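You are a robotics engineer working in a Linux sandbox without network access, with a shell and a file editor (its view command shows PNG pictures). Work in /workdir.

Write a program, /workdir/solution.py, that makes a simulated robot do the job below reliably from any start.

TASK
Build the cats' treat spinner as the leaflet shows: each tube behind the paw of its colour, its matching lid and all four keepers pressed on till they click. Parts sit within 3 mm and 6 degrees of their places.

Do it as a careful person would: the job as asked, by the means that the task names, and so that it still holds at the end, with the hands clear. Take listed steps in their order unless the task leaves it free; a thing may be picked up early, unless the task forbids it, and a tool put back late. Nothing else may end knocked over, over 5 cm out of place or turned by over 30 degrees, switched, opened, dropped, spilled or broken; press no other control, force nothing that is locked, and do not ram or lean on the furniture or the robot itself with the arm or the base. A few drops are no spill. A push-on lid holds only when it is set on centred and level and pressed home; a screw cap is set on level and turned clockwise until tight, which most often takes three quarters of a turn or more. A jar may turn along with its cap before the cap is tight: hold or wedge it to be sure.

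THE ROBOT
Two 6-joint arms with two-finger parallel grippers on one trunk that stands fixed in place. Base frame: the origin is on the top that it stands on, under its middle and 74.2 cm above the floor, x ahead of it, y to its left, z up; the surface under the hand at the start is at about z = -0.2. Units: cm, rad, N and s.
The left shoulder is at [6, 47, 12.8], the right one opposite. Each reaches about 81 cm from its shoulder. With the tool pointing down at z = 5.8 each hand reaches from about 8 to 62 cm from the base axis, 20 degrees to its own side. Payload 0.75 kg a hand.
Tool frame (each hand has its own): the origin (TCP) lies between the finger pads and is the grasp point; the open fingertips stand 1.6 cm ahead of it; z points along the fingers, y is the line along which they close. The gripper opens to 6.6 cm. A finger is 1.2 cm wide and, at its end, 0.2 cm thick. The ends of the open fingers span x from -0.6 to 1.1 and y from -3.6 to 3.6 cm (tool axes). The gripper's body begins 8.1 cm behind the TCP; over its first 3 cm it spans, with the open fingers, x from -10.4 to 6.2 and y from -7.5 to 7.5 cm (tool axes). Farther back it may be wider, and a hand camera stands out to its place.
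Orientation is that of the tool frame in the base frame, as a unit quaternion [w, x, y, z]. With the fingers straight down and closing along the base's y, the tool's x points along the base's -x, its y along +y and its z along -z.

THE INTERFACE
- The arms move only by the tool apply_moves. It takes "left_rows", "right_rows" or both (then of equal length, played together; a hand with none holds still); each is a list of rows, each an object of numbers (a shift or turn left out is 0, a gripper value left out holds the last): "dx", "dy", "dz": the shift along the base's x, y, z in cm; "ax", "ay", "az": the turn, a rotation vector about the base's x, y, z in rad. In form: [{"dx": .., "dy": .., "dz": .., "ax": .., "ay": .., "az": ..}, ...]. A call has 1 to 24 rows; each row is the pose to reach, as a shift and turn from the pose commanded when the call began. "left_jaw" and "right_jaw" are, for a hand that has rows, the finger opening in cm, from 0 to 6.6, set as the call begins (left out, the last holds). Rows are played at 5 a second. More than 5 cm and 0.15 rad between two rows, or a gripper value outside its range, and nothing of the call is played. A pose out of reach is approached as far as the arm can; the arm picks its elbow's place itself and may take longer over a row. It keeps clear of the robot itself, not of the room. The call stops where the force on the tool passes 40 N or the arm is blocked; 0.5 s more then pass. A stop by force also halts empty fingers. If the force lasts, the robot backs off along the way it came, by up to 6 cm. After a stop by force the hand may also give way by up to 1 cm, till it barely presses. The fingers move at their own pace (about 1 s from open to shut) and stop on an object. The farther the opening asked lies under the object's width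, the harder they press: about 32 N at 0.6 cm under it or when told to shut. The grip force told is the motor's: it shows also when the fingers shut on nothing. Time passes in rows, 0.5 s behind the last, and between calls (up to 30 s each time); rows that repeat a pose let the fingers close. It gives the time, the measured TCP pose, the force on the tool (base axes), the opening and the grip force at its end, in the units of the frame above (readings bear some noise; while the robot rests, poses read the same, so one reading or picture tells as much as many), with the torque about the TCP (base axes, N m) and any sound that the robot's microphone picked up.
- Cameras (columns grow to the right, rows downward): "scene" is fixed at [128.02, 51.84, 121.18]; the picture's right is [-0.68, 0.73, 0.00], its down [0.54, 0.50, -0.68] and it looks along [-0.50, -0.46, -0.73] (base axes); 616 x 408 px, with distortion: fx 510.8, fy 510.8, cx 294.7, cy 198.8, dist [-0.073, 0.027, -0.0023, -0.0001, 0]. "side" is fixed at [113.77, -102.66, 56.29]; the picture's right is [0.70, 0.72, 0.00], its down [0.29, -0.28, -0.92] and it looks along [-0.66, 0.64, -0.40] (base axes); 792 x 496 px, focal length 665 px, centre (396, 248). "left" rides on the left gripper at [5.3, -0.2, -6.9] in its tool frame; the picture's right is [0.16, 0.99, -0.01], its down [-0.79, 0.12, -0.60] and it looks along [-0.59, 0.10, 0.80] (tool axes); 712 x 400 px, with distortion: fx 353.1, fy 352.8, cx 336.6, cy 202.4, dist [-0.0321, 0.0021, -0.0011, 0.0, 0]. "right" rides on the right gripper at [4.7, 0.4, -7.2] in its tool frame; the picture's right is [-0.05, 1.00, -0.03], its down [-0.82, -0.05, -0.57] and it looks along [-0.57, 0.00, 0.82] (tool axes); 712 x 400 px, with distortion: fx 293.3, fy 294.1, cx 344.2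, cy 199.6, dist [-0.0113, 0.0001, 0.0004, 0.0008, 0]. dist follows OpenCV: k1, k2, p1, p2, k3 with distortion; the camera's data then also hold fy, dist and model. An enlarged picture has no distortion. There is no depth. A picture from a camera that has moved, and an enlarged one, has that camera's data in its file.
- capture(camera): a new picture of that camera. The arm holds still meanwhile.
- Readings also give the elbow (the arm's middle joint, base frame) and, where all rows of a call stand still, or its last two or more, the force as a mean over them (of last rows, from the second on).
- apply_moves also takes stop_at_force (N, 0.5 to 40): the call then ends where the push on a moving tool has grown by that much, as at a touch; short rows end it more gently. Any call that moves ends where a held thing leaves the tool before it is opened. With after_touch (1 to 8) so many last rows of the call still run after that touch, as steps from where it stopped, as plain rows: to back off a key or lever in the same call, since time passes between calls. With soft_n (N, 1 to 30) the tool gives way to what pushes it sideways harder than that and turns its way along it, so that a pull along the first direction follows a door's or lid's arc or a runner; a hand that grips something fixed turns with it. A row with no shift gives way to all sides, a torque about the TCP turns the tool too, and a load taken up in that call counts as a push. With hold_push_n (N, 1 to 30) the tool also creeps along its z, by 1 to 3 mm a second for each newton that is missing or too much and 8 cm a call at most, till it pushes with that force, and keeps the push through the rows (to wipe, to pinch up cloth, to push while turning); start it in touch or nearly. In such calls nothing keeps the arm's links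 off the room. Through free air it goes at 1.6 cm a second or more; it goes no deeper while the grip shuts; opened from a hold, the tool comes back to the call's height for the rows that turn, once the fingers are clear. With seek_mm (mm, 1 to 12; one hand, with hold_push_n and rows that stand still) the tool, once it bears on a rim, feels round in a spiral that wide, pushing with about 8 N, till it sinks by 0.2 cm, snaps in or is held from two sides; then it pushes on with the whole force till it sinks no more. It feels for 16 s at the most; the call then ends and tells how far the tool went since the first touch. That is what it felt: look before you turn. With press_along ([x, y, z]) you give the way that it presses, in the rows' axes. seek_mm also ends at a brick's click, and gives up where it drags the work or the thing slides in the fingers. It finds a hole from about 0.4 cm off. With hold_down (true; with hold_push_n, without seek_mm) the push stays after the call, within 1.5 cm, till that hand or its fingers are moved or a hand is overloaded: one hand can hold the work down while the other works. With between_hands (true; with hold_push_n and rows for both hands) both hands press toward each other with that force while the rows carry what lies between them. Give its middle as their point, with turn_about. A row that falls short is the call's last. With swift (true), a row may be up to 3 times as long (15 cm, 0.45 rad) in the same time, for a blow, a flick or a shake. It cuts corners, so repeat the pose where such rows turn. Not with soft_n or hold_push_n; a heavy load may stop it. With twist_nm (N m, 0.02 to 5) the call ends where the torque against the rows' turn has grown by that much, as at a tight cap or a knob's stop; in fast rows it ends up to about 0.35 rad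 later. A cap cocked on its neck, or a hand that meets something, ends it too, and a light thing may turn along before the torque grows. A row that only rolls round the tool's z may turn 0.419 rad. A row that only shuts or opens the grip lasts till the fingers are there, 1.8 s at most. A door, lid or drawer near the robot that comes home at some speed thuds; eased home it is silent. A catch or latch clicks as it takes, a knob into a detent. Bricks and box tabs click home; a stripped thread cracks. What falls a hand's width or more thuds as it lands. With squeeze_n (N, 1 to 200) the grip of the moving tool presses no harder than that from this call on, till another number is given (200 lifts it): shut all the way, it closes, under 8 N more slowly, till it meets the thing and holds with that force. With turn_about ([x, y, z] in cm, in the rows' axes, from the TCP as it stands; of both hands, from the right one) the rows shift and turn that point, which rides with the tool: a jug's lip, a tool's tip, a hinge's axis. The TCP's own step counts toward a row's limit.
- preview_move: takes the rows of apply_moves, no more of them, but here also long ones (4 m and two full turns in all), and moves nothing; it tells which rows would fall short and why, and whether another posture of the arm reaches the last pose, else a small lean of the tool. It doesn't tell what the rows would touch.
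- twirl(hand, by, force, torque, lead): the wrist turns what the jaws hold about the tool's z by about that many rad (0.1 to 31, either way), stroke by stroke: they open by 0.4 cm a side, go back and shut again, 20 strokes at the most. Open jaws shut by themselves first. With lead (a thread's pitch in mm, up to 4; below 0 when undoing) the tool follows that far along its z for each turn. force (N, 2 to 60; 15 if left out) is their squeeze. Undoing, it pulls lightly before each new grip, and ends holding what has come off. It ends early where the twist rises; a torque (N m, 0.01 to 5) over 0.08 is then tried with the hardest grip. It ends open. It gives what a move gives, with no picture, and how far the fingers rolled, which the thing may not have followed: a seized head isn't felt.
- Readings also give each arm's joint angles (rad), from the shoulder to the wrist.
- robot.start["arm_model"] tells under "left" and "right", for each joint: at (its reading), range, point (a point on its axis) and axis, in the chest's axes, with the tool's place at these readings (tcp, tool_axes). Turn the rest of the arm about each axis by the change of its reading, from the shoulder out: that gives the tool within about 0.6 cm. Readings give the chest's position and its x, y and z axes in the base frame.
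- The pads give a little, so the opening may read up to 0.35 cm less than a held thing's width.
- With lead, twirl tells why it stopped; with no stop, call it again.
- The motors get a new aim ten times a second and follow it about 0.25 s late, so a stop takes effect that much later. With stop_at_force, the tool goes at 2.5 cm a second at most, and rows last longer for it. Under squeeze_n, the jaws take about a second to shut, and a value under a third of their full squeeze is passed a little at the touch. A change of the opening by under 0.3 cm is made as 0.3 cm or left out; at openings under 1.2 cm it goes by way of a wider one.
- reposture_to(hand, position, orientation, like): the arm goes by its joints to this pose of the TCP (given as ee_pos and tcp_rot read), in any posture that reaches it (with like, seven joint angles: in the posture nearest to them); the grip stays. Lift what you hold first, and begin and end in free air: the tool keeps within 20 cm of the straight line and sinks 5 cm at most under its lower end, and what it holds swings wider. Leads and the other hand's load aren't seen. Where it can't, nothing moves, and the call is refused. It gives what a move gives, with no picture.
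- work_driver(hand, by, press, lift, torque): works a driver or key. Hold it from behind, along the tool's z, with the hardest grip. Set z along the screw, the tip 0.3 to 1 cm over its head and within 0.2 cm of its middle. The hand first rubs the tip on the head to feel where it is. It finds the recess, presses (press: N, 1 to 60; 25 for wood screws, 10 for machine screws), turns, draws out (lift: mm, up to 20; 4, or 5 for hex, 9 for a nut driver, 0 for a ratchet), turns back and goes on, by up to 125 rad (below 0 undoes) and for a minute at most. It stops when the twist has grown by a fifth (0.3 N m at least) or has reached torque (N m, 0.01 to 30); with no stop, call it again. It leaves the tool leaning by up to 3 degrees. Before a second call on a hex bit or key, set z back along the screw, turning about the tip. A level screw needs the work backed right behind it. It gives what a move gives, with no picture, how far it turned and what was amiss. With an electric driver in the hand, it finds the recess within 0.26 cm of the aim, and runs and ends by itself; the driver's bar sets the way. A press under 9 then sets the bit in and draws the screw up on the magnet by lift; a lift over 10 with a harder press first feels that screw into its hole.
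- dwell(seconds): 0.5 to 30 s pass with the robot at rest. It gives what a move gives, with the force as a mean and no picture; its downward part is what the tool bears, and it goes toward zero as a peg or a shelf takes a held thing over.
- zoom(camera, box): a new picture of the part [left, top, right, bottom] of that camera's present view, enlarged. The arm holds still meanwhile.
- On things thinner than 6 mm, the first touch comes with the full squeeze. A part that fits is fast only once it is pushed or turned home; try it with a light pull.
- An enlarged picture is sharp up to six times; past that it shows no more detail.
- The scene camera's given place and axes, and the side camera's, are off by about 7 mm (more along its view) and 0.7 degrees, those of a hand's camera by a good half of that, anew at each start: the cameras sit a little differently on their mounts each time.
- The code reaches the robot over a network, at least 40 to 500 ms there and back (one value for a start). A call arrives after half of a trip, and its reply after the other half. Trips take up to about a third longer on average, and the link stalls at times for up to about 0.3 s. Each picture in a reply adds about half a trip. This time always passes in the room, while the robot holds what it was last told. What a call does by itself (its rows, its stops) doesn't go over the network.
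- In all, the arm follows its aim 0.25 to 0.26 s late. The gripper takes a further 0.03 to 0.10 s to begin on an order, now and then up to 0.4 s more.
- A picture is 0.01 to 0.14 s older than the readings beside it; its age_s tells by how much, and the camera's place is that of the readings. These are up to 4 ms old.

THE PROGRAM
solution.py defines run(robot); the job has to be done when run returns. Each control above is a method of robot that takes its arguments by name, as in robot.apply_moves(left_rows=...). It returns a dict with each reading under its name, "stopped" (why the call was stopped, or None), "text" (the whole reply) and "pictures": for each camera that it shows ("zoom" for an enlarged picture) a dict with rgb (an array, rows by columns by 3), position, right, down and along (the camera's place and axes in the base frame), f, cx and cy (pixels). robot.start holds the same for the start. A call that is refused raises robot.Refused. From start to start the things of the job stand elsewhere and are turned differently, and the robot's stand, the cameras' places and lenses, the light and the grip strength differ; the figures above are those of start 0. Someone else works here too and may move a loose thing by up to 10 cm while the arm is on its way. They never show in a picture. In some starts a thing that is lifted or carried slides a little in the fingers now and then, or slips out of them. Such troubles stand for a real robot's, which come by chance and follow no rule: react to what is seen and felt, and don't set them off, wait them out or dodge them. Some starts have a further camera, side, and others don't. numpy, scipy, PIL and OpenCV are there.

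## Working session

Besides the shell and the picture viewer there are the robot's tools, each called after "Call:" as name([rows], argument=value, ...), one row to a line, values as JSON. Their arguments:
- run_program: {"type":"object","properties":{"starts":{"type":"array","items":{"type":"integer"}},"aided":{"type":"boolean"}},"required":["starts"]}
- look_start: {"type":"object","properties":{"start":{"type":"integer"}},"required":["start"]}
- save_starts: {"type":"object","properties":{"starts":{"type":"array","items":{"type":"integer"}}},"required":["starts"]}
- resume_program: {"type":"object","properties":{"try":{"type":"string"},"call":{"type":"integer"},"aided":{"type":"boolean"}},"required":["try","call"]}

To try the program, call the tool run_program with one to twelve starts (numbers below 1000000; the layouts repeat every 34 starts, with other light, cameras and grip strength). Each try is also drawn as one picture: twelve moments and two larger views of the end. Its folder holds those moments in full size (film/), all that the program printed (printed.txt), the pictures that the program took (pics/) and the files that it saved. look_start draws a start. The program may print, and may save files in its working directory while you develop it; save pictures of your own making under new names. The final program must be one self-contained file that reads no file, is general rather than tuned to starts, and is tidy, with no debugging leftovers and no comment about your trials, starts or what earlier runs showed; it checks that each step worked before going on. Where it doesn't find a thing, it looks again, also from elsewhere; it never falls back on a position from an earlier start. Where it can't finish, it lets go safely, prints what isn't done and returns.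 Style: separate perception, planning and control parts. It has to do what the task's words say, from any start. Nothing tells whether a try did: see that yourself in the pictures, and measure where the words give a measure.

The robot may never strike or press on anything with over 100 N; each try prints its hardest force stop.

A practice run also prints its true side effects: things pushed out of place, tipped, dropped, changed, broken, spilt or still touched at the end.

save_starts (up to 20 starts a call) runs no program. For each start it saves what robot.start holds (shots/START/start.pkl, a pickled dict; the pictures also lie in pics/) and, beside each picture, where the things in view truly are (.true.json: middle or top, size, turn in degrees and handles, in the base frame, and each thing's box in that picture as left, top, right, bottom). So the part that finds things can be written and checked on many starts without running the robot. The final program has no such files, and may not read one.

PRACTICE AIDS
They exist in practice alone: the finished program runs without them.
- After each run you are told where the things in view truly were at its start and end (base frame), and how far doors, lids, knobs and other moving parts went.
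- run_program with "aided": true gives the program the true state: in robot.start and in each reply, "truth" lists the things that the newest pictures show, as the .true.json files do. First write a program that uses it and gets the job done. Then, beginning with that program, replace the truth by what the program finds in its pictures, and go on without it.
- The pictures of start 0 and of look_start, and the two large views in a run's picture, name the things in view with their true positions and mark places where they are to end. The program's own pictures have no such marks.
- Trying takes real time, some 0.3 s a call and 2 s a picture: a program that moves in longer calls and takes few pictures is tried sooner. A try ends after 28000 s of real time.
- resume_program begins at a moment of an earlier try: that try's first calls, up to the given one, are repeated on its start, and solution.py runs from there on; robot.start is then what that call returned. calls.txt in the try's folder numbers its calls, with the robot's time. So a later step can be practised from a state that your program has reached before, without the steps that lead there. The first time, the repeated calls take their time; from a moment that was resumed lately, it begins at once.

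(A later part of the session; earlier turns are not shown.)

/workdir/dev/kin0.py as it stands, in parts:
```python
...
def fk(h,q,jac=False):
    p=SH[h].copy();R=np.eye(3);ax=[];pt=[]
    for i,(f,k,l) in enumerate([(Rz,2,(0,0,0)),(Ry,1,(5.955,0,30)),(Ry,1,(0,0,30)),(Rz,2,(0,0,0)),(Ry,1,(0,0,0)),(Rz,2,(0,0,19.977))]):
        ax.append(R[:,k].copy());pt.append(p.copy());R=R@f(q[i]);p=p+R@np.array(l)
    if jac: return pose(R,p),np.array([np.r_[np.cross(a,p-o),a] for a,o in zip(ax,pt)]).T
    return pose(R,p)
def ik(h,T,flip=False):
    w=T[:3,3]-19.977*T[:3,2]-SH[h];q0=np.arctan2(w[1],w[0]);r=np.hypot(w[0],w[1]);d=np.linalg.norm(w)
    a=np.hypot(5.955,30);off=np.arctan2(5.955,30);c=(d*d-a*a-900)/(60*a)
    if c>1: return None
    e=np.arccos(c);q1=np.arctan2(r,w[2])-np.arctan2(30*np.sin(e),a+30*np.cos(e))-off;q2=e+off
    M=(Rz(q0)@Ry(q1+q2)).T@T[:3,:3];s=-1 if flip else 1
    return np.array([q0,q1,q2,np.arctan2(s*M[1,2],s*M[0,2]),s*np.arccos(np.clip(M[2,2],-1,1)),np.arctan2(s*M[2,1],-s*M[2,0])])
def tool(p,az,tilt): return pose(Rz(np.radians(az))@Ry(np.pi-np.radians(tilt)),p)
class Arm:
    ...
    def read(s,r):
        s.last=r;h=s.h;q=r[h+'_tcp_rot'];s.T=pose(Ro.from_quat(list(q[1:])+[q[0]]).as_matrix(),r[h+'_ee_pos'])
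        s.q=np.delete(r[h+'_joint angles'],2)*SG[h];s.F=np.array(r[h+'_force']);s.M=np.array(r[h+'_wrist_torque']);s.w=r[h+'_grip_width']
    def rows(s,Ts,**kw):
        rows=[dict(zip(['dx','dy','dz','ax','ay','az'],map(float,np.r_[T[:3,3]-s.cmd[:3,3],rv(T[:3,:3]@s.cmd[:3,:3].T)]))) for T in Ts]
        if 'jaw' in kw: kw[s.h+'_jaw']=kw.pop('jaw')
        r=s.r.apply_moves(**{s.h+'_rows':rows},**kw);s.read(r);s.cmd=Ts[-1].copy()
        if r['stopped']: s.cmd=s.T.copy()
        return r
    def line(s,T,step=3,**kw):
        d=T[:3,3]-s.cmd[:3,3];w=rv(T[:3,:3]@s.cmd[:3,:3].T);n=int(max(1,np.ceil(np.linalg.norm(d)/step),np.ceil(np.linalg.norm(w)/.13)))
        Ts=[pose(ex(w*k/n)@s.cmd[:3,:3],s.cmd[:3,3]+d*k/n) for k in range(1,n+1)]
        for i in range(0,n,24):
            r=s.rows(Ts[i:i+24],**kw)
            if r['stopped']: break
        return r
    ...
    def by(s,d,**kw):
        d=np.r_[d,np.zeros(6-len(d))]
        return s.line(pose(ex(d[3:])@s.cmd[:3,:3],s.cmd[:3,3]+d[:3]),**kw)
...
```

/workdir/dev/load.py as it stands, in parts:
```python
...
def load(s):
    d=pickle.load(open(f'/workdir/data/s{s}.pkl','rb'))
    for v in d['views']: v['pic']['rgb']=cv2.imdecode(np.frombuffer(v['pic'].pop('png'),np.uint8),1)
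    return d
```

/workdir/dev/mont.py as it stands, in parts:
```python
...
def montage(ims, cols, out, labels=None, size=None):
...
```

```bash
cd /workdir && cat dev/lib.py dev/mont.py dev/load.py dev/truth.py dev/kin0.py; cat dev/armfit.py
```

```text
import glob,sys,pickle,time
sys.path.insert(0,'/workdir/dev')
from mont import montage
from load import load
def source(upto='99',skip=()):
    g={'__name__':'lib'}
    for f in sorted(glob.glob('/workdir/src/*.py')):
        n=f.split('/')[-1][:2]
        if n<=upto and n not in skip: exec(compile(open(f).read(),f,'exec'),g)
    return g
import numpy as np, cv2
np.set_printoptions(precision=2,suppress=True,linewidth=200)
def overlay(G,view,bodies,screens,k=1):
    im=cv2.resize(np.clip(view.rgb,0,255).astype(np.uint8),None,fx=k,fy=k,interpolation=cv2.INTER_CUBIC)
    for t in G['trace_all']([view],bodies,screens):
        s=t.scan(6).support()
        for p,a,l,q in zip(t.pixels,t.along,t.span,s):
            p=(p+.5)*k-.5;d=a*min(l,14)*k*.3
            cv2.line(im,tuple(((p-d)*16).astype(int)),tuple(((p+d)*16).astype(int)),(0,255,0) if q>.35 else (255,0,255),1,cv2.LINE_AA,4)
    return im
import sys, numpy as np
from PIL import Image, ImageDraw
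def montage(ims, cols, out, labels=None, size=None):
    ims=[Image.open(i).convert('RGB') if isinstance(i,str) else (Image.fromarray(i) if isinstance(i,np.ndarray) else i) for i in ims]
    if size: ims=[i.resize((size,int(i.height*size/i.width)),Image.LANCZOS) for i in ims]
    w=max(i.width for i in ims); h=max(i.height for i in ims)
    rows=(len(ims)+cols-1)//cols
    M=Image.new('RGB',(w*cols,h*rows))
    d=ImageDraw.Draw(M)
    for k,i in enumerate(ims):
        M.paste(i,((k%cols)*w,(k//cols)*h))
        if labels:
            x,y=(k%cols)*w,(k//cols)*h
            d.rectangle([x,y,x+6*len(str(labels[k]))+6,y+13],fill=(0,0,0)); d.text((x+3,y+1),str(labels[k]),fill=(255,255,0))
    M.save(out)
if __name__=='__main__':
    out=sys.argv[1]; cols=int(sys.argv[2]); size=int(sys.argv[3]) or None
    fs=sys.argv[4:]
    montage(fs,cols,out,[f[-34:] for f in fs],size)
import pickle,cv2,numpy as np
def load(s):
    d=pickle.load(open(f'/workdir/data/s{s}.pkl','rb'))
    for v in d['views']: v['pic']['rgb']=cv2.imdecode(np.frombuffer(v['pic'].pop('png'),np.uint8),1)
    return d
import json,glob,numpy as np
def all_truth(s):
    out=[]
    for f in sorted(glob.glob(f'/workdir/shots/{s}/pics/*.true.json')):
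        for t in json.load(open(f))['things']:
            if not any(o['name']==t['name'] and o.get('centre')==t.get('centre') for o in out): out.append(t)
    return out
import numpy as np
from scipy.spatial.transform import Rotation as Ro
np.set_printoptions(precision=2,suppress=True,linewidth=200)
def Rz(a): c,s=np.cos(a),np.sin(a); return np.array([[c,-s,0],[s,c,0],[0,0,1.]])
def Ry(a): c,s=np.cos(a),np.sin(a); return np.array([[c,0,s],[0,1,0],[-s,0,c]])
def Rx(a): c,s=np.cos(a),np.sin(a); return np.array([[1,0,0],[0,c,-s],[0,s,c]])
def pose(R=None,p=(0,0,0)):
    T=np.eye(4); T[:3,3]=p
    if R is not None: T[:3,:3]=R
    return T
def inv(T): return pose(T[:3,:3].T,-T[:3,:3].T@T[:3,3])
def rv(R): return Ro.from_matrix(R).as_rotvec()
def ex(v): return Ro.from_rotvec(v).as_matrix()
SH={'left':np.array([6,47,12.81]),'right':np.array([6,-47,12.81])}
SG={'left':np.array([-1,1,1,-1,1,-1]),'right':np.ones(6)}
LO=np.array([-3.05,-1.815,0.035,-3.05,-1.83,-3.05]);HI=np.array([3.05,1.2217,3.106,3.05,2.199,3.05])
def fk(h,q,jac=False):
    p=SH[h].copy();R=np.eye(3);ax=[];pt=[]
    for i,(f,k,l) in enumerate([(Rz,2,(0,0,0)),(Ry,1,(5.955,0,30)),(Ry,1,(0,0,30)),(Rz,2,(0,0,0)),(Ry,1,(0,0,0)),(Rz,2,(0,0,19.977))]):
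        ax.append(R[:,k].copy());pt.append(p.copy());R=R@f(q[i]);p=p+R@np.array(l)
    if jac: return pose(R,p),np.array([np.r_[np.cross(a,p-o),a] for a,o in zip(ax,pt)]).T
    return pose(R,p)
def ik(h,T,flip=False):
    w=T[:3,3]-19.977*T[:3,2]-SH[h];q0=np.arctan2(w[1],w[0]);r=np.hypot(w[0],w[1]);d=np.linalg.norm(w)
    a=np.hypot(5.955,30);off=np.arctan2(5.955,30);c=(d*d-a*a-900)/(60*a)
    if c>1: return None
    e=np.arccos(c);q1=np.arctan2(r,w[2])-np.arctan2(30*np.sin(e),a+30*np.cos(e))-off;q2=e+off
    M=(Rz(q0)@Ry(q1+q2)).T@T[:3,:3];s=-1 if flip else 1
    return np.array([q0,q1,q2,np.arctan2(s*M[1,2],s*M[0,2]),s*np.arccos(np.clip(M[2,2],-1,1)),np.arctan2(s*M[2,1],-s*M[2,0])])
def tool(p,az,tilt): return pose(Rz(np.radians(az))@Ry(np.pi-np.radians(tilt)),p)
class Arm:
    def __init__(s,robot,h):
        s.r=robot;s.h=h;s.read(robot.start);s.cmd=s.T.copy()
    def read(s,r):
        s.last=r;h=s.h;q=r[h+'_tcp_rot'];s.T=pose(Ro.from_quat(list(q[1:])+[q[0]]).as_matrix(),r[h+'_ee_pos'])
        s.q=np.delete(r[h+'_joint angles'],2)*SG[h];s.F=np.array(r[h+'_force']);s.M=np.array(r[h+'_wrist_torque']);s.w=r[h+'_grip_width']
    def rows(s,Ts,**kw):
        rows=[dict(zip(['dx','dy','dz','ax','ay','az'],map(float,np.r_[T[:3,3]-s.cmd[:3,3],rv(T[:3,:3]@s.cmd[:3,:3].T)]))) for T in Ts]
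        if 'jaw' in kw: kw[s.h+'_jaw']=kw.pop('jaw')
        r=s.r.apply_moves(**{s.h+'_rows':rows},**kw);s.read(r);s.cmd=Ts[-1].copy()
        if r['stopped']: s.cmd=s.T.copy()
        return r
    def line(s,T,step=3,**kw):
        d=T[:3,3]-s.cmd[:3,3];w=rv(T[:3,:3]@s.cmd[:3,:3].T);n=int(max(1,np.ceil(np.linalg.norm(d)/step),np.ceil(np.linalg.norm(w)/.13)))
        Ts=[pose(ex(w*k/n)@s.cmd[:3,:3],s.cmd[:3,3]+d*k/n) for k in range(1,n+1)]
        for i in range(0,n,24):
            r=s.rows(Ts[i:i+24],**kw)
            if r['stopped']: break
        return r
    def err(s,T): return np.r_[T[:3,3]-s.T[:3,3],rv(T[:3,:3]@s.T[:3,:3].T)]
    def by(s,d,**kw):
        d=np.r_[d,np.zeros(6-len(d))]
        return s.line(pose(ex(d[3:])@s.cmd[:3,:3],s.cmd[:3,3]+d[:3]),**kw)
    def grip(s,w,**kw): return s.rows([s.cmd],jaw=w,**kw)
def extra(r):
    return ' | '.join(l for l in r['text'].split('\n') if not l.startswith(('t:','left_','right_','chest','right joints','left joints')))
def reach(A,T,n=4,tol=0.12):
    A.by(A.err(T))
    for i in range(n):
        e=A.err(T)
        if np.linalg.norm(e[:3])<tol and np.linalg.norm(e[3:])<0.015: break
        A.by(e)
def proj(p,X):
    d=np.asarray(X)-p['position'];z=d@p['along'];x=d@p['right']/z;y=d@p['down']/z
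    if 'dist' in p:
        k1,k2,p1,p2,k3=p['dist'];r=x*x+y*y;g=1+k1*r+k2*r*r
        x,y=x*g+2*p1*x*y+p2*(r+2*x*x),y*g+p1*(r+2*y*y)+2*p2*x*y
    return np.array([p['cx']+p['f']*x,p['cy']+p.get('fy',p['f'])*y]),z
def zoomat(robot,cam,X,mag=6):
    p=robot.start['pictures'][cam];u,z=proj(p,X);h,w=p['rgb'].shape[:2];a,b=w/mag/2,h/mag/2
    u=np.clip(u,[a,b],[w-a,h-b])
    return robot.zoom(camera=cam,box=[float(v) for v in(u[0]-a,u[1]-b,u[0]+a,u[1]+b)])
def near(r,name,X):
    c=[t for t in r['truth'] if t['name']==name]
    return min(c,key=lambda t:np.linalg.norm(np.array(t['centre'])-X))
def sh(t): return f"{t['centre']} yaw {t['yaw']} tilt {t['tilt']}"
from lib import *
import kin0
G=source('10'); difference=G['difference']
out=pickle.load(open('/workdir/data/armerr.pkl','rb'))
def feats(h,q):
    T,J=kin0.fk(h,q,True); R=T[:3,:3]; p=T[:3,3]-np.array([50,0,10]); F={}
    F['off']=J; I=np.eye(3)
    F['base']=np.r_[I,0*I]; F['brot']=np.r_[np.cross(I,p).T,I]; F['tool']=np.r_[R,0*I]; F['trot']=np.r_[0*I,R]
    c=-12*R[:,2]; g=-(J[2]+np.cross(J[3:].T,c)[:,2])/np.array([1,40,30,8,8,8])
    F['grav']=J*g; F['lash']=(J*np.tanh(g*8))[:,3:5]; F['gain']=J*(q-np.array([.5 if h=='right' else -.5,.6,.8,0,1.5,0]))
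    return F
sets={}
for s,h,qual,q,Tr,T,C in out:
    if qual<.45: continue
    B=np.kron(np.eye(2),T[:3,:3]); sets.setdefault((s,h),[]).append((feats(h,q),difference(Tr,T),B@C@B.T*4))
names=['off','base','brot','tool','trot','grav','lash','gain','np','nr','offw']
def nll(x,loo=False):
    sg=dict(zip(names,np.exp(x))); tot=0; res=[]
    for k,L in sets.items():
        A=np.vstack([np.hstack([f[n]*sg[n] for n in names[:8]]+[f['off'][:,3:]*sg['offw']]) for f,_,_ in L]); y=np.concatenate([e for _,e,_ in L]); K=A@A.T
        for i,(_,_,C) in enumerate(L): K[6*i:6*i+6,6*i:6*i+6]+=C+np.diag([sg['np']]*3+[sg['nr']]*3)**2
        tot+=.5*y@np.linalg.solve(K,y)+.5*np.linalg.slogdet(K)[1]
        if loo:
            Ki=np.linalg.inv(K); a=Ki@y
            for i in range(len(L)): res.append(np.linalg.solve(Ki[6*i:6*i+6,6*i:6*i+6],a[6*i:6*i+6]))
    return np.array(res) if loo else tot
from scipy.optimize import minimize
r=minimize(nll,np.log([.02,1,.005,.1,.005,.01,.005,.005,.05,.003,.02]),method='L-BFGS-B',bounds=[(-9,2)]*11)
print(dict(zip(names,np.exp(r.x).round(4))))
R=nll(r.x,True); print('loo rms',np.sqrt((R**2).mean(0))*[1,1,1,57,57,57],'max',np.abs(R).max(0)*[1,1,1,57,57,57])
```

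```bash
cd /workdir && cat dev/dims3.py dev/armerr.py; cat solution.py; python3 dev/mont.py view/m1.png 2 800 start0/pics/000_scene.png start0/pics/000_side.png start0/pics/000_left.png start0/pics/000_right.png; python3 -c "
import json;print(json.dumps(json.load(open('shots/0/pics/000_scene.true.json')))[:2500])"; ls shots/0 shots/0/pics
```

```text
from dims import *
FD=dict(tx=.55,ty=.0,th=.2,ox=2.0,oy=2.5,ix=-2.85,iy=.66)
def finger(d,sg):
    s=Shape('dark',.25); m=np.array([1,sg,1])
    a=np.array([d['tx'],d['ty']+d['th'],1.6])*m; b=np.array([d['ox'],d['oy'],-3.4])*m
    s.line(a,a+(b-a)*.7,(unit(X+.3*Z),unit(Y*sg+.45*Z)))
    c=np.array([-d['tx'],d['ty'],1.6])*m; e=np.array([d['ix'],d['iy'],-5.2])*m
    s.line(c,c+(e-c)*.6,(unit(-X+.3*Z),-Y*sg))
    s.line(c,c*(-1,1,1),(Z,-Y*sg),step=.15)
    s.line(c*(-1,1,1),a,(Z,X),step=.1)
    s.block((0,sg*3,-5),(.1,.1,.1))
    return s.finish()
def toolpose(r,h):
    q=r[h+'_tcp_rot']; return pose(r[h+'_ee_pos'],Rotation.from_quat(q[1:]+q[:1]).as_matrix())
def hand(d,h):
    V=[v for v in d['views'] if v['tag']=='jaw' and v['cam']==h][1:]
    root=Frame(); lens=Frame(parent=root); lens.believe(inverse(toolpose(V[0]['read'],h))@campose(V[0]['pic']),.3,.005)
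    return lens,[(View(h,v['pic'],lens),[Body('f',finger(FD,sg),pose(Y*sg*v['read'][h+'_grip_width']/2),root) for sg in(1,-1)]) for v in V]
if __name__=='__main__':
    H=[hand(load(s),h) for s in[7,3,35,107,1015,2022] for h in('left','right')]
    for lens,VB in H:
        for _ in range(2): align([VB[1][0]],VB[1][1],[],lens)
    keys=list(FD)
    for width in [10,8,6,4,3,2,2,1.5,1.5,1.5]:
        n=len(keys)+7*len(H); A=np.zeros((n,n)); g=np.zeros(n); A[:7,:7]=np.diag(1/np.array([.1,.1,.1,.2,.3,.2,.3])**2)
        for i,(lens,VB) in enumerate(H):
            sl=slice(len(keys)+7*i,len(keys)+7*i+7); P=np.linalg.inv(lens.cov); A[sl,sl]+=P; g[sl]-=P@lens.offset()
            for v,bs in VB:
                for b,sg in zip(bs,(1,-1)):
                    b.shape=finger(FD,sg); t=Trace(v,b,[]).scan(int(3*width)); pull=t.peaks/(1+.5*(t.offsets/width/t.noise[:,None])**2)**2; j=pull.argmax(1); r=np.arange(len(j))
                    J=np.zeros((len(t),n)); J[:,sl]=t.jacobian(lens)
                    for k,nm in enumerate(keys):
                        dP=(finger({**FD,nm:FD[nm]+1e-5},sg).pieces-b.shape.pieces)[t.index]*1e5; J[:,k]=dots(dP[:,:3],t.slope)
                    w=pull[r,j]/t.noise**2; A+=(J.T*w)@J; g+=(J.T*w)@t.offsets[r,j]
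        st=np.linalg.solve(A,g)
        for k,nm in enumerate(keys): FD[nm]+=st[k]
        for i,(lens,VB) in enumerate(H): lens.nudge(st[len(keys)+7*i:][:7])
    print({k:round(float(v),3) for k,v in FD.items()})
    for lens,VB in H: print(lens.local[:3,3]-lens.mean[:3,3],lens.offset()[3:6]/DEG,[round(float(support([v],b,[])[0]),2) for v,bs in VB for b in bs])
    pickle.dump([inverse(l.mean)@l.local for l,_ in H],open('/workdir/data/mounts.pkl','wb'))
    montage([overlay(G,*H[i][1][j],[])[60:300] for i,j in[(0,0),(1,2),(4,1),(7,0)]],2,'/workdir/view/m1.png')
from dims3 import *
import kin0
exec(open('../src/20_shapes.py').read(),G); globals().update({k:G[k] for k in('finger_shape','palm_shape','tray_shape')})
mounts=pickle.load(open('/workdir/data/mounts.pkl','rb')); out=[]; ims=[]
for si,s in enumerate([7,3,35,107,1015,2022]):
    d=load(s); views,bodies,cams=scene(s)
    for hi,h in enumerate(('left','right')):
        E=np.eye(4); first=True
        for v in d['views']:
            if v['tag']!='look' or v['cam']!=h: continue
            Tr=toolpose(v['read'],h); F=Frame(); 
            lens=inverse(Tr)@campose(v['pic'])@mounts[2*si+hi]
            V=View(h,v['pic'],F,lens); fing=[Body('f',finger_shape(sg),pose(Y*sg*3.3),F,margin=.08) for sg in(1,-1)]
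            F.believe(Tr,.5,.05); t0=time.time()
            align([V],bodies,bodies+fing,F); refine([V],bodies,bodies+fing,[F],(6,)); refine([V],bodies,bodies+fing,[F])
            S=np.array([support([V],b,bodies+fing) for b in bodies]); q=S[:,0]@S[:,1]/S[:,1].sum()
            e=to_twist(inverse(Tr)@F.local); qq=np.delete(v['read'][h+'_joint angles'],2)*kin0.SG[h]
            J=kin0.fk(h,qq,True)[1]
            if si<2: print(s,h,round(q,2),int(S[:,1].sum()),F.local[:3,3]-Tr[:3,3],e[3:]/DEG,'dq',np.linalg.solve(J,difference(Tr,F.local))/DEG,round(time.time()-t0,2))
            out.append((s,h,q,qq,Tr,F.local.copy(),F.fitted_cov[:6,:6]))
            if q<.5: ims.append(overlay(G,V,bodies,bodies+fing))
pickle.dump(out,open('/workdir/data/armerr.pkl','wb')); print(len(ims),len(out))
montage(ims[:6],3,'/workdir/view/m1.png',None,600)
import sys; sys.path.insert(0,'/workdir/dev')
from kin0 import *
import cv2
from mont import montage
def run(robot):
    sys.stdout=open('log.txt','w',1)
    A=Arm(robot,'right'); C=robot.start['pictures']['side']['position']; ims=[]
    P=np.array([45,-70,42.]); d=(C-P)/np.linalg.norm(C-P); s=np.cross([0,0,1],d); s/=np.linalg.norm(s); up=np.cross(d,s)
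    A.line(tool([40,-70,36],-20,40))
    for R,off,w,ax in [(np.c_[-d,s,-up],0,4,(1,2)),(np.c_[-s,-d,-up],0,4,(0,2)),(np.c_[-up,s,d],0,4,(1,0))]:
        T=pose(R,P+R[:,2]*6+(d*15 if ax==(1,0) else 0)); A.grip(w); reach(A,T); print(A.err(T),A.w)
        for c,size in [(-4,22),(-10,42)]:
            X=A.T[:3,3]+A.T[:3,2]*c
            p=zoomat(robot,'side',X,792/(665*size/np.linalg.norm(C-X)))['pictures']['zoom']
            im=(255*(p['rgb']/255)**.6).astype(np.uint8)
            for i in range(-12,13):
                for j in range(-26,12):
                    q=np.zeros(3);q[ax[0]]=i;q[ax[1]]=j
                    if ax==(1,0): q[2]=-6
                    u=proj(p,A.T[:3,:3]@q+A.T[:3,3])[0]
                    cv2.circle(im,tuple(u.round().astype(int)),2 if i%5==0 and j%5==0 else 1,(255,0,0) if i==0 or j==0 else (0,255,0) if i%5==0 or j%5==0 else (0,100,255),-1)
            ims.append(im)
    montage(ims,2,'/workdir/view/m1.png')
{"time_s": 0.0, "things": [{"name": "spinner board", "centre": [50.0, -9.1, 1.0], "size": [25.6, 12.3, 2.5], "yaw": 90.0, "tilt": 0, "foot_top_z": [-0.2, 2.3], "box": [282, 197, 368, 266]}, {"name": "slotted upright", "centre": [53.3, -47.0, 6.4], "size": [1.3, 3.4, 12.3], "yaw": -83.0, "tilt": 0, "foot_top_z": [0.3, 12.6], "box": [224, 148, 236, 179]}, {"name": "slotted upright", "centre": [51.1, -38.6, 6.4], "size": [1.3, 3.4, 12.3], "yaw": -85.0, "tilt": 0, "foot_top_z": [0.3, 12.6], "box": [247, 156, 258, 191]}, {"name": "slotted upright", "centre": [51.9, -35.0, 6.4], "size": [1.3, 3.4, 12.3], "yaw": -83.0, "tilt": 0, "foot_top_z": [0.3, 12.6], "box": [253, 163, 265, 194]}, {"name": "slotted upright", "centre": [51.1, -28.9, 6.4], "size": [1.3, 3.4, 12.3], "yaw": -83.0, "tilt": 0, "foot_top_z": [0.3, 12.6], "box": [269, 171, 280, 202]},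 {"name": "treat tube", "centre": [52.8, 24.2, 5.0], "size": [6.5, 3.6, 9.5], "yaw": -78.0, "tilt": 0, "foot_top_z": [0.3, 9.8], "box": [399, 275, 423, 305]}, {"name": "treat tube", "centre": [48.6, 15.5, 5.0], "size": [6.5, 3.6, 9.5], "yaw": 90.0, "tilt": 0, "foot_top_z": [0.3, 9.8], "box": [384, 248, 405, 278]}, {"name": "treat tube", "centre": [48.6, 30.9, 5.0], "size": [6.5, 3.6, 9.5], "yaw": 7.0, "tilt": 0, "foot_top_z": [0.3, 9.8], "box": [430, 279, 451, 309]}, {"name": "black keeper", "centre": [64.2, -45.7, 1.7], "size": [1.9, 4.0, 2.8], "yaw": 97.0, "tilt": 0, "foot_top_z": [0.4, 3.1], "box": [204, 187, 216, 199]}, {"name": "black keeper", "centre": [63.4, -39.7, 1.7], "size": [1.9, 4.0, 2.8], "yaw": 97.0, "tilt": 0, "foot_top_z": [0.4, 3.1], "box": [218, 195, 230, 207]}, {"name": "black keeper", "centre": [60.1, -35.1, 1.6], "size": [1.9, 4.0, 2.8], "yaw": -160.0, "tilt": 0, "foot_top_z": [0.3, 3.0], "box": [235, 198, 248, 208]}, {"name": "black keeper", "centre": [62.0, -27.6, 1.7], "size": [1.9, 4.0, 2.8], "yaw": -71.0, "tilt": 0, "foot_top_z": [0.4, 3.1], "box": [248, 212, 259, 224]}, {"name": "tube lid", "centre": [60.8, 24.6, 0.9], "size": [4.3, 4.3, 1.2], "yaw": 50.0, "tilt": 0, "foot_top_z": [0.3, 1.5], "box": [384, 310, 401, 326]}, {"name": "tube lid", "centre": [60.6, 17.3, 0.9], "size": [4.3, 4.3, 1.2], "yaw": -59.0, "tilt": 0, "foot_top_z": [0.3, 1.5], "box": [363, 295, 379, 310]}, {"name": "tube lid", "centre": [58.7, 36.3, 0.9], "size": [4.3, 4.3, 1.2], "yaw": -157.0, "tilt": 0, "foot_top_z": [0.3, 1.5], "box": [424, 331, 442, 348]}, {"name": "green shorts", "centre": [33.7, -70.2, 3.4], "corners"
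shots/0:
pics
start.pkl

shots/0/pics:
000_left.json
000_left.png
000_left.true.json
000_right.json
000_right.png
000_right.true.json
000_scene.json
000_scene.png
000_scene.true.json
000_side.json
000_side.png
000_side.true.json
```

View /workdir/view/m1.png

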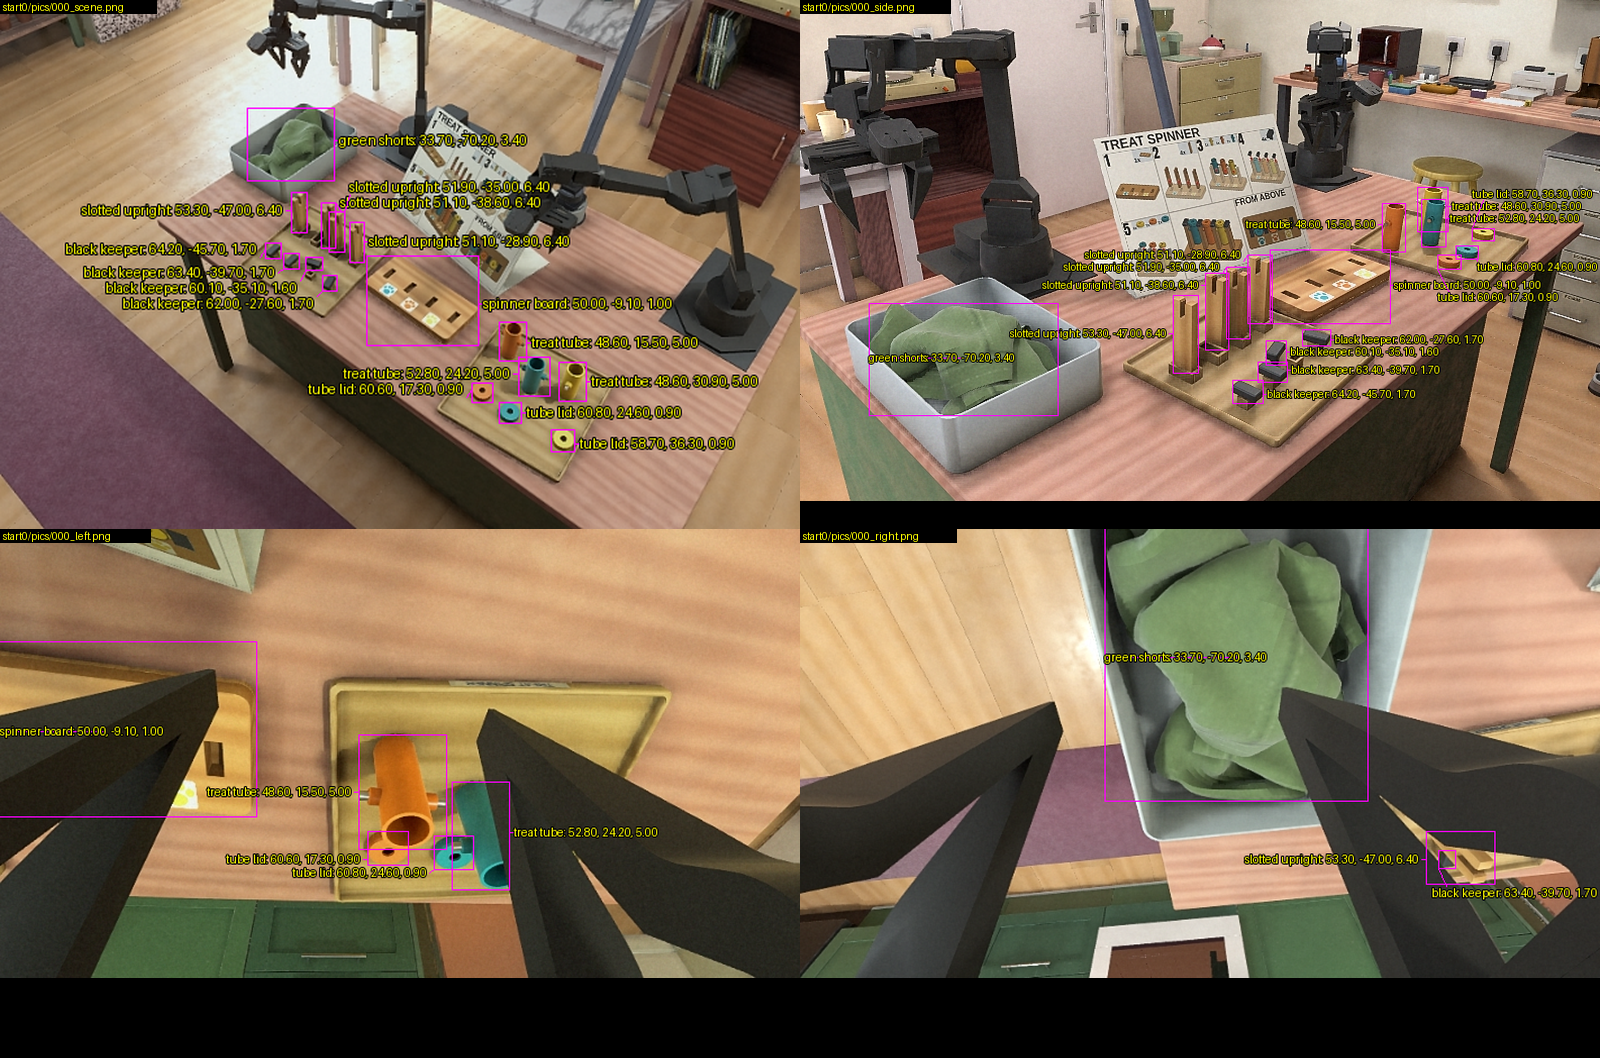

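```bash
cd /workdir && cat > solution.py <<'EOF'
import sys; sys.path.insert(0,'/workdir/dev')
from kin0 import *
import pickle
def run(robot):
    sys.stdout=open('log.txt','w',1)
    L=Arm(robot,'left'); A=Arm(robot,'right')
    for a,s in((L,1),(A,-1)):
        a.by([0,0,33-a.T[2,3]]); a.line(tool([30,55*s,33],10*s,10))
    T=tool([48,-10,24],41,45); A.line(tool([45,-30,33],20,30)); A.line(T)
    print(robot.preview_move(right_rows=[{'dx':0.}])); print(robot.preview_move(right_rows=[{'dx':50.}])['text'])
    q=ik('right',T); qq=Ro.from_matrix(T[:3,:3]).as_quat()
    print('before',(q-A.q)*1e3)
    r=robot.reposture_to(hand='right',position=list(map(float,T[:3,3])),orientation=[float(qq[3]),*map(float,qq[:3])],like=list(map(float,np.insert(q,2,0))))
    A.read(r); A.cmd=T.copy(); print(r['text']); print('after',(q-A.q)*1e3)
    rng=np.random.default_rng(0); out=[]; c=np.zeros(6); d=np.ones(6)
    for i in range(150):
        d*=np.where(rng.random(6)<.15,-1,1); d=np.where(np.abs(c)>.05,-np.sign(c),d)
        c=c+d*rng.choice([0,.001,.002,.004,.008,.016],6)*(i%10!=9)
        r=A.rows([fk('right',q+c)]*(1 if i<100 else 3)); out.append((q+c,A.q.copy(),ik('right',A.T),A.F,A.M,r['t']))
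    pickle.dump(out,open('id.pkl','wb'))
EOF
```

```text
(no output)
```

Call:
run_program(starts=[0,3])

```text
start 0: the program ran to its end; ended at 160 s after 159 calls; force stops 0; side effects: none; picture: runs/009_start0/film.png
truly, at the start (base frame, cm): spinner board middle [50.0, -9.1, 1.0], turned 90.0 degrees; slotted upright middle [53.3, -47.0, 6.4], turned -83.0 degrees; slotted upright middle [51.1, -38.6, 6.4], turned -85.0 degrees; slotted upright middle [51.9, -35.0, 6.4], turned -83.0 degrees; slotted upright middle [51.1, -28.9, 6.4], turned -83.0 degrees; treat tube middle [52.8, 24.2, 5.0], turned -78.0 degrees; treat tube middle [48.6, 15.5, 5.0], turned 90.0 degrees; treat tube middle [48.6, 30.9, 5.0], turned 7.0 degrees; black keeper middle [64.2, -45.7, 1.7], turned 97.0 degrees; black keeper middle [63.4, -39.7, 1.7], turned 97.0 degrees; black keeper middle [60.1, -35.1, 1.6], turned -160.0 degrees; black keeper middle [62.0, -27.6, 1.7], turned -71.0 degrees; tube lid middle [60.8, 24.6, 0.9], turned 50.0 degrees; tube lid middle [60.6, 17.3, 0.9], turned -59.0 degrees; tube lid middle [58.7, 36.3, 0.9], turned -157.0 degrees; green shorts middle [33.7, -70.2, 3.4], its own corners (two of the hem, then the upper outer ends) [[29.9, -75.2, 0.3], [40.8, -72.8, 0.3], [42.6, -75.0, 2.7], [29.8, -79.5, 0.7]], the middle of its top edge [42.3, -70.7, 4.7], 20% lying open
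truly, at the end (base frame, cm): spinner board middle [50.0, -9.1, 1.0], turned 90.0 degrees; slotted upright middle [53.3, -47.0, 6.4], turned -83.0 degrees; slotted upright middle [51.1, -38.6, 6.4], turned -85.0 degrees; slotted upright middle [51.9, -35.0, 6.4], turned -83.0 degrees; slotted upright middle [51.1, -28.9, 6.4], turned -83.0 degrees; treat tube middle [52.8, 24.2, 5.0], turned -78.0 degrees; treat tube middle [48.6, 15.5, 5.0], turned 90.0 degrees; treat tube middle [48.6, 30.9, 5.0], turned 7.0 degrees; black keeper middle [64.2, -45.7, 1.7], turned 97.0 degrees; black keeper middle [63.4, -39.7, 1.7], turned 97.0 degrees; black keeper middle [60.1, -35.1, 1.6], turned -160.0 degrees; black keeper middle [62.0, -27.6, 1.7], turned -71.0 degrees; tube lid middle [60.8, 24.6, 0.9], turned 50.0 degrees; tube lid middle [60.6, 17.3, 0.9], turned -59.0 degrees; tube lid middle [58.7, 36.3, 0.9], turned -157.0 degrees; treat spinner leaflet middle [24.1, -15.0, 12.8], turned 79.0 degrees

start 3: the program ran to its end; ended at 158 s after 159 calls; force stops 0; side effects: none; picture: runs/009_start3/film.png
truly, at the start (base frame, cm): spinner board middle [47.1, -3.2, 1.1], turned -13.0 degrees; slotted upright middle [42.1, -49.8, 7.2], turned -86.0 degrees; slotted upright middle [41.6, -43.0, 7.2], turned -86.0 degrees; slotted upright middle [41.1, -36.1, 7.2], turned -86.0 degrees; slotted upright middle [40.6, -29.3, 7.2], turned -86.0 degrees; treat tube middle [40.0, 31.4, 5.6], turned -9.0 degrees; treat tube middle [39.8, 14.3, 5.6], turned -124.0 degrees; treat tube middle [41.8, 23.2, 5.6], turned 130.0 degrees; black keeper middle [54.4, -49.0, 1.9], turned 94.0 degrees; black keeper middle [53.9, -42.1, 1.9], turned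 94.0 degrees; black keeper middle [53.4, -35.2, 1.9], turned 108.0 degrees; black keeper middle [52.9, -28.4, 1.9], turned 94.0 degrees; tube lid middle [49.9, 28.4, 0.9], turned 30.0 degrees; tube lid middle [52.9, 11.3, 0.9], turned 134.0 degrees; tube lid middle [51.1, 19.5, 0.9], turned 100.0 degrees; treat spinner leaflet middle [15.8, 1.5, 12.6], turned 91.0 degrees
truly, at the end (base frame, cm): spinner board middle [47.1, -3.2, 1.1], turned -13.0 degrees; slotted upright middle [42.1, -49.8, 7.2], turned -86.0 degrees; slotted upright middle [41.6, -43.0, 7.2], turned -86.0 degrees; slotted upright middle [41.1, -36.1, 7.2], turned -86.0 degrees; slotted upright middle [40.6, -29.3, 7.2], turned -86.0 degrees; treat tube middle [40.0, 31.4, 5.6], turned -9.0 degrees; treat tube middle [39.8, 14.3, 5.6], turned -124.0 degrees; treat tube middle [41.8, 23.2, 5.6], turned 130.0 degrees; black keeper middle [54.4, -49.0, 1.9], turned 94.0 degrees; black keeper middle [53.9, -42.1, 1.9], turned 94.0 degrees; black keeper middle [53.4, -35.2, 1.9], turned 108.0 degrees; black keeper middle [52.9, -28.4, 1.9], turned 94.0 degrees; tube lid middle [49.9, 28.4, 0.9], turned 30.0 degrees; tube lid middle [52.9, 11.3, 0.9], turned 134.0 degrees; tube lid middle [51.1, 19.5, 0.9], turned 100.0 degrees; treat spinner leaflet middle [15.8, 1.5, 12.6], turned 91.0 degrees
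```

```bash
cd /workdir && cat runs/009_start0/log.txt; cat > dev/plot.py <<'EOF'
import numpy as np, cv2
COL=[(220,0,0),(0,0,220),(0,150,0),(200,120,0),(150,0,150),(0,150,150)]
def plot(series,w=800,h=220,title='',xs=None,dots=True):
    im=np.full((h,w,3),255,np.uint8); lo=min(np.min(s) for s in series); hi=max(np.max(s) for s in series)+1e-9
    xs=xs or [np.arange(len(s)) for s in series]; x0=min(np.min(x) for x in xs); x1=max(np.max(x) for x in xs)+1e-9
    if lo<0<hi: y=int(h-8-(0-lo)/(hi-lo)*(h-24)); cv2.line(im,(0,y),(w,y),(200,200,200))
    for k,(s,x) in enumerate(zip(series,xs)):
        p=np.c_[8+(np.array(x)-x0)/(x1-x0)*(w-16),h-8-(np.array(s)-lo)/(hi-lo)*(h-24)].astype(np.int32)
        if dots!='only': cv2.polylines(im,[p],False,COL[k%6],1,cv2.LINE_AA)
        if dots:
            for q in p: cv2.circle(im,tuple(map(int,q)),2,COL[k%6],-1)
    cv2.putText(im,f'{title} y {lo:.2f}..{hi:.2f} x {x0:.1f}..{x1:.1f}',(4,12),0,.42,(0,0,0)); cv2.rectangle(im,(0,0),(w-1,h-1),(0,0,0))
    return im
EOF
cd dev; python3 -c "
from lib import *; from plot import plot
D=pickle.load(open('../runs/009_start0/id.pkl','rb'))
c,q,p=[np.array([d[k] for d in D])*1e3 for k in range(3)]
montage([plot([c[:,j]-c[0,j],q[:,j]-c[0,j],c[:,j]-q[:,j]],h=300,title=f'joint {j} cmd red, read blue, lag green') for j in range(6)],2,'../view/m1.png')
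print(np.std(q-p,0))
"
```

```text
{'stopped': None, 'text': 'every row is in reach', 'every row is in reach': '', 'pictures': {}}
right hand would fall short: row 1 (row 1: the arm is stretched; short by 33.8 cm and 0.0 rad; no clear posture reaches the last pose from here)
before [ -3.58   5.55 -18.45  34.2  -10.87 -38.2 ]
t: 14.4
left_ee_pos: [30.02, 54.97, 30.82]
left_tcp_rot: [0.091, -0.086, 0.992, -0.003]
left_force: [-0.4, 0.3, 1.5]
left_wrist_torque: [0.01, 0.07, 0.09]
left_grip_width: 6.59
left_grasp_force: 0.1
left_joint angles: [-0.365, -0.431, 0.0, 1.735, 0.056, 1.665, -0.183]
left_elbow: [-0.6, 44.5, 42.6]
right_ee_pos: [47.66, -10.08, 22.76]
right_tcp_rot: [0.344, -0.323, 0.872, 0.13]
right_force: [-6.4, -3.7, -1.8]
right_wrist_torque: [0.05, 0.0, -0.03]
right_grip_width: 6.59
right_grasp_force: 0.0
right_joint angles: [0.728, 0.215, 0.0, 1.475, -0.012, 0.698, 0.023]
right_elbow: [15.08, -38.89, 40.8]
chest position: [-0.01, 0.0, 12.81]
chest axes: [[1.0, 0.0, 0.0], [0.0, 1.0, 0.0], [0.0, 0.0, 1.0]]
after [ -3.58  -8.45 -16.45   2.2   -6.87  -9.2 ]
[0.67 0.74 1.18 1.98 1.53 2.18]
```

View /workdir/view/m1.png

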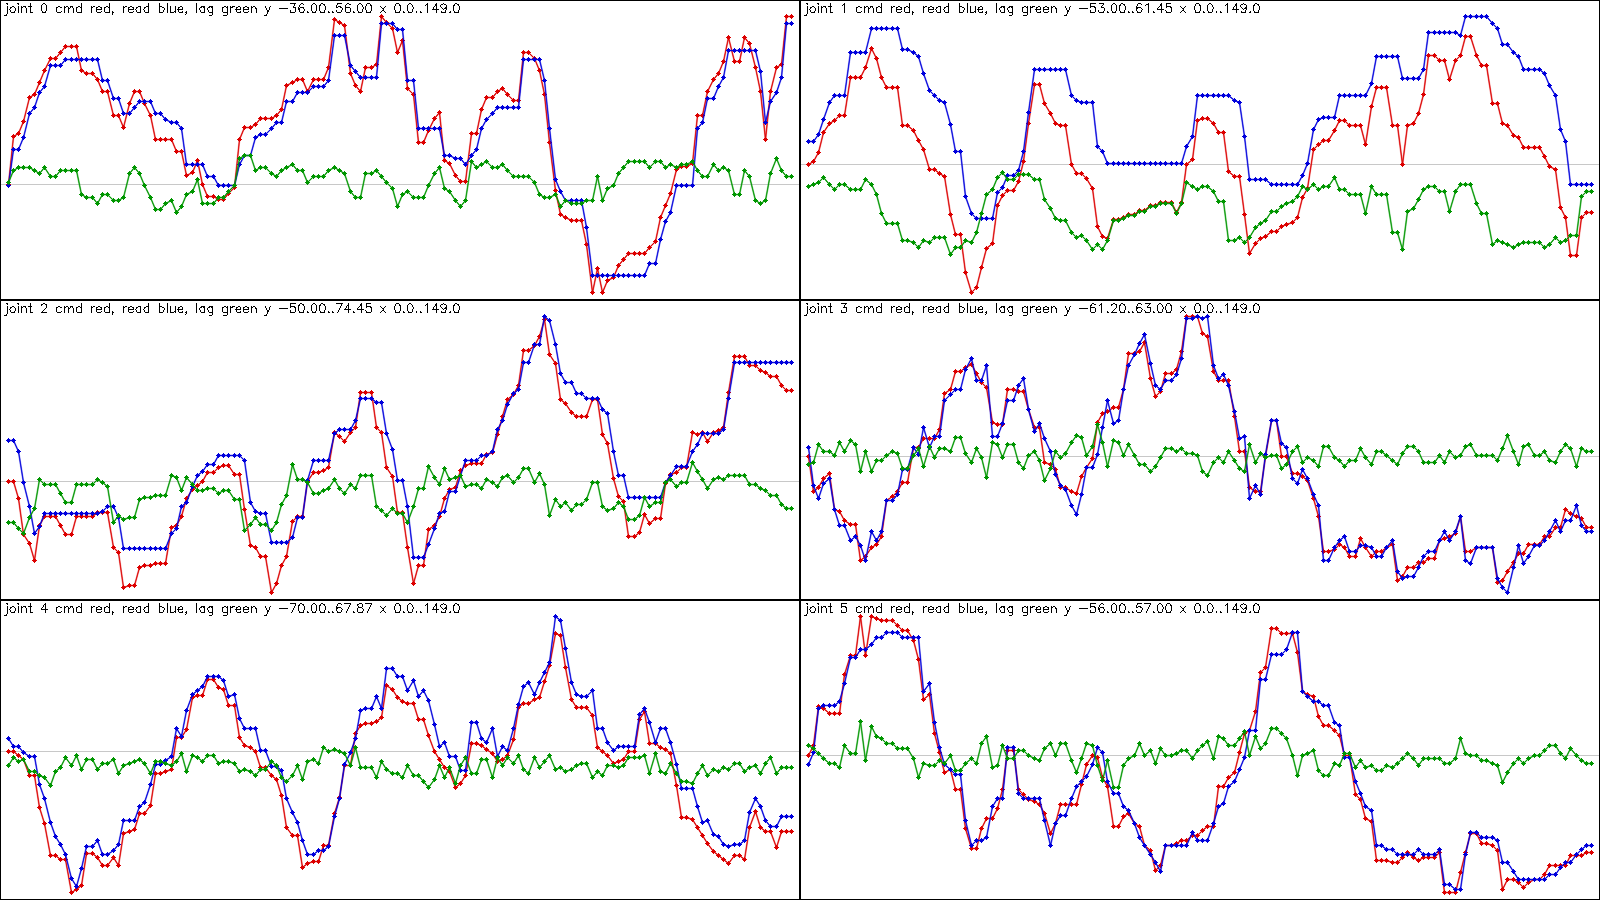

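```bash
cd /workdir/dev; python3 -c "
from lib import *; from plot import plot
ims=[]
for s in (0,3):
  D=pickle.load(open(f'../runs/009_start{s}/id.pkl','rb'))
  c,q,p=[np.array([d[k] for d in D])*1e3 for k in range(3)]
  lag=c-q; dc=np.diff(c,axis=0); dq=np.diff(q,axis=0)
  print(np.corrcoef(lag.T))
  for j in range(6):
    up=dq[:,j]>0; dn=dq[:,j]<0
    print(j,'up',lag[1:][up,j].mean().round(1),lag[1:][up,j].std().round(1),'dn',lag[1:][dn,j].mean().round(1),lag[1:][dn,j].std().round(1),'dq at dc=0',dq[np.abs(dc[:,j])<.01,j].std().round(1),'autocorr',np.corrcoef(lag[1:,j],lag[:-1,j])[0,1].round(2), 'std 1row/3row',lag[:100,j].std().round(1),lag[100:,j].std().round(1))
  if s==0:
   for j in (1,3,4):
    ims+=[plot([lag[:,j]],xs=[q[:,j]],dots='only',w=520,title=f'{j} lag vs q'),plot([lag[1:,j]],xs=[dc[:,j]],dots='only',w=520,title='lag vs dc'),plot([dq[:,j]],xs=[dc[:,j]],dots='only',w=520,title='dq vs dc')]
   print(np.c_[dc[100:125].round(),dq[100:125].round()].astype(int))
montage(ims,3,'../view/m1.png')
"
```

```text
[[ 1.    0.1  -0.08  0.02 -0.08  0.04]
 [ 0.1   1.   -0.24 -0.18  0.21  0.11]
 [-0.08 -0.24  1.    0.04 -0.15  0.05]
 [ 0.02 -0.18  0.04  1.   -0.05 -0.51]
 [-0.08  0.21 -0.15 -0.05  1.   -0.11]
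 [ 0.04  0.11  0.05 -0.51 -0.11  1.  ]]
0 up 4.9 1.7 dn -5.2 1.6 dq at dc=0 1.0 autocorr 0.79 std 1row/3row 4.9 5.2
1 up -8.2 2.3 dn -31.2 4.7 dq at dc=0 0.5 autocorr 0.91 std 1row/3row 9.8 10.0
2 up 0.2 3.3 dn -14.9 4.4 dq at dc=0 0.6 autocorr 0.8 std 1row/3row 7.7 6.5
3 up -0.1 4.2 dn 0.7 4.4 dq at dc=0 3.3 autocorr 0.28 std 1row/3row 4.6 3.0
4 up -6.7 4.0 dn -8.0 3.9 dq at dc=0 3.2 autocorr 0.39 std 1row/3row 4.2 3.4
5 up 1.6 4.8 dn -2.2 3.8 dq at dc=0 3.0 autocorr 0.54 std 1row/3row 5.2 3.0
[[ -4   4   4   2   1  -2   0   9   0   3   6  -1]
 [ -8   0   8  -1   8  -8  -7   0  13   2   5 -13]
 [-16  -2 -16  -4   8   0 -16   0  -2  -7   5   0]
 [-16   0  -4   0  16 -16 -17   0 -11   0  23 -10]
 [ -8   0 -16   8  -1  -2  -4   0 -13   3  -2  -5]
 [ -1  -8  -2  -4 -16  -8  -3   0  -4   0 -14  -5]
 [ -1  16  -4  -4 -16  -1   0   5   0  -1 -17  -2]
 [  0   8  -2   2  -4 -16   0  11  -5  -4  -6 -14]
 [  0   0   0   0   0   0   0   0   0   0  -1   0]
 [ -8   0   0   2   0   0  -9   0  -2   4   0  -2]
 [-16 -16   8   1  -4  -1 -16   0   0   3   3   0]
 [  8   0   0 -16 -16   0   0   0   0 -14 -19  -2]
 [ -8 -16 -16   2  -2   2   0  -9  -5  -3   0   0]
 [  4  16  -4   4  -2   2   0   0  -2   1  -7   0]
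 [  1   1 -16   0  -4  -2   0   0 -17   0  -4   0]
 [  4   4  -8   2   1  -1   0   0 -11   4   2   2]
 [  2   8  -2   0   1   1   0   4   0   5   0  -2]
 [  2  16 -16   2   4   0   0  15 -10   2   0   0]
 [  0   0   0   0   0   0   0   0   0   0   0   0]
 [  0  -2   2   8  16   2   0   0   0   5  16   2]
 [  0   0   8   1   4 -16   0   0   0   4   3 -14]
 [  2  -8  -4   1 -16   0   4   0   0  -4  -7   0]
 [  2   8   2   1   0   0   0   0   0   4 -10  -2]
 [  8   2   0   8  -2   8   8  -1   0   7   7   0]
 [  4   8  16 -16  -1   8   6   8   7 -20   0  14]]
[[ 1.    0.11 -0.14 -0.31 -0.15  0.31]
 [ 0.11  1.   -0.31 -0.05  0.09  0.11]
 [-0.14 -0.31  1.    0.1  -0.04  0.03]
 [-0.31 -0.05  0.1   1.    0.01 -0.58]
 [-0.15  0.09 -0.04  0.01  1.   -0.02]
 [ 0.31  0.11  0.03 -0.58 -0.02  1.  ]]
0 up 4.7 1.9 dn -4.8 1.8 dq at dc=0 1.1 autocorr 0.75 std 1row/3row 4.8 4.2
1 up -8.4 2.4 dn -31.0 4.3 dq at dc=0 1.4 autocorr 0.9 std 1row/3row 9.9 9.7
2 up -2.4 3.3 dn -13.0 4.8 dq at dc=0 1.8 autocorr 0.75 std 1row/3row 6.2 5.3
3 up -0.0 5.4 dn 0.8 4.1 dq at dc=0 3.1 autocorr 0.29 std 1row/3row 5.1 4.2
4 up -6.5 3.7 dn -7.7 3.9 dq at dc=0 2.7 autocorr 0.41 std 1row/3row 4.3 3.7
5 up 1.8 4.4 dn -1.5 4.7 dq at dc=0 2.8 autocorr 0.48 std 1row/3row 5.2 4.7
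```

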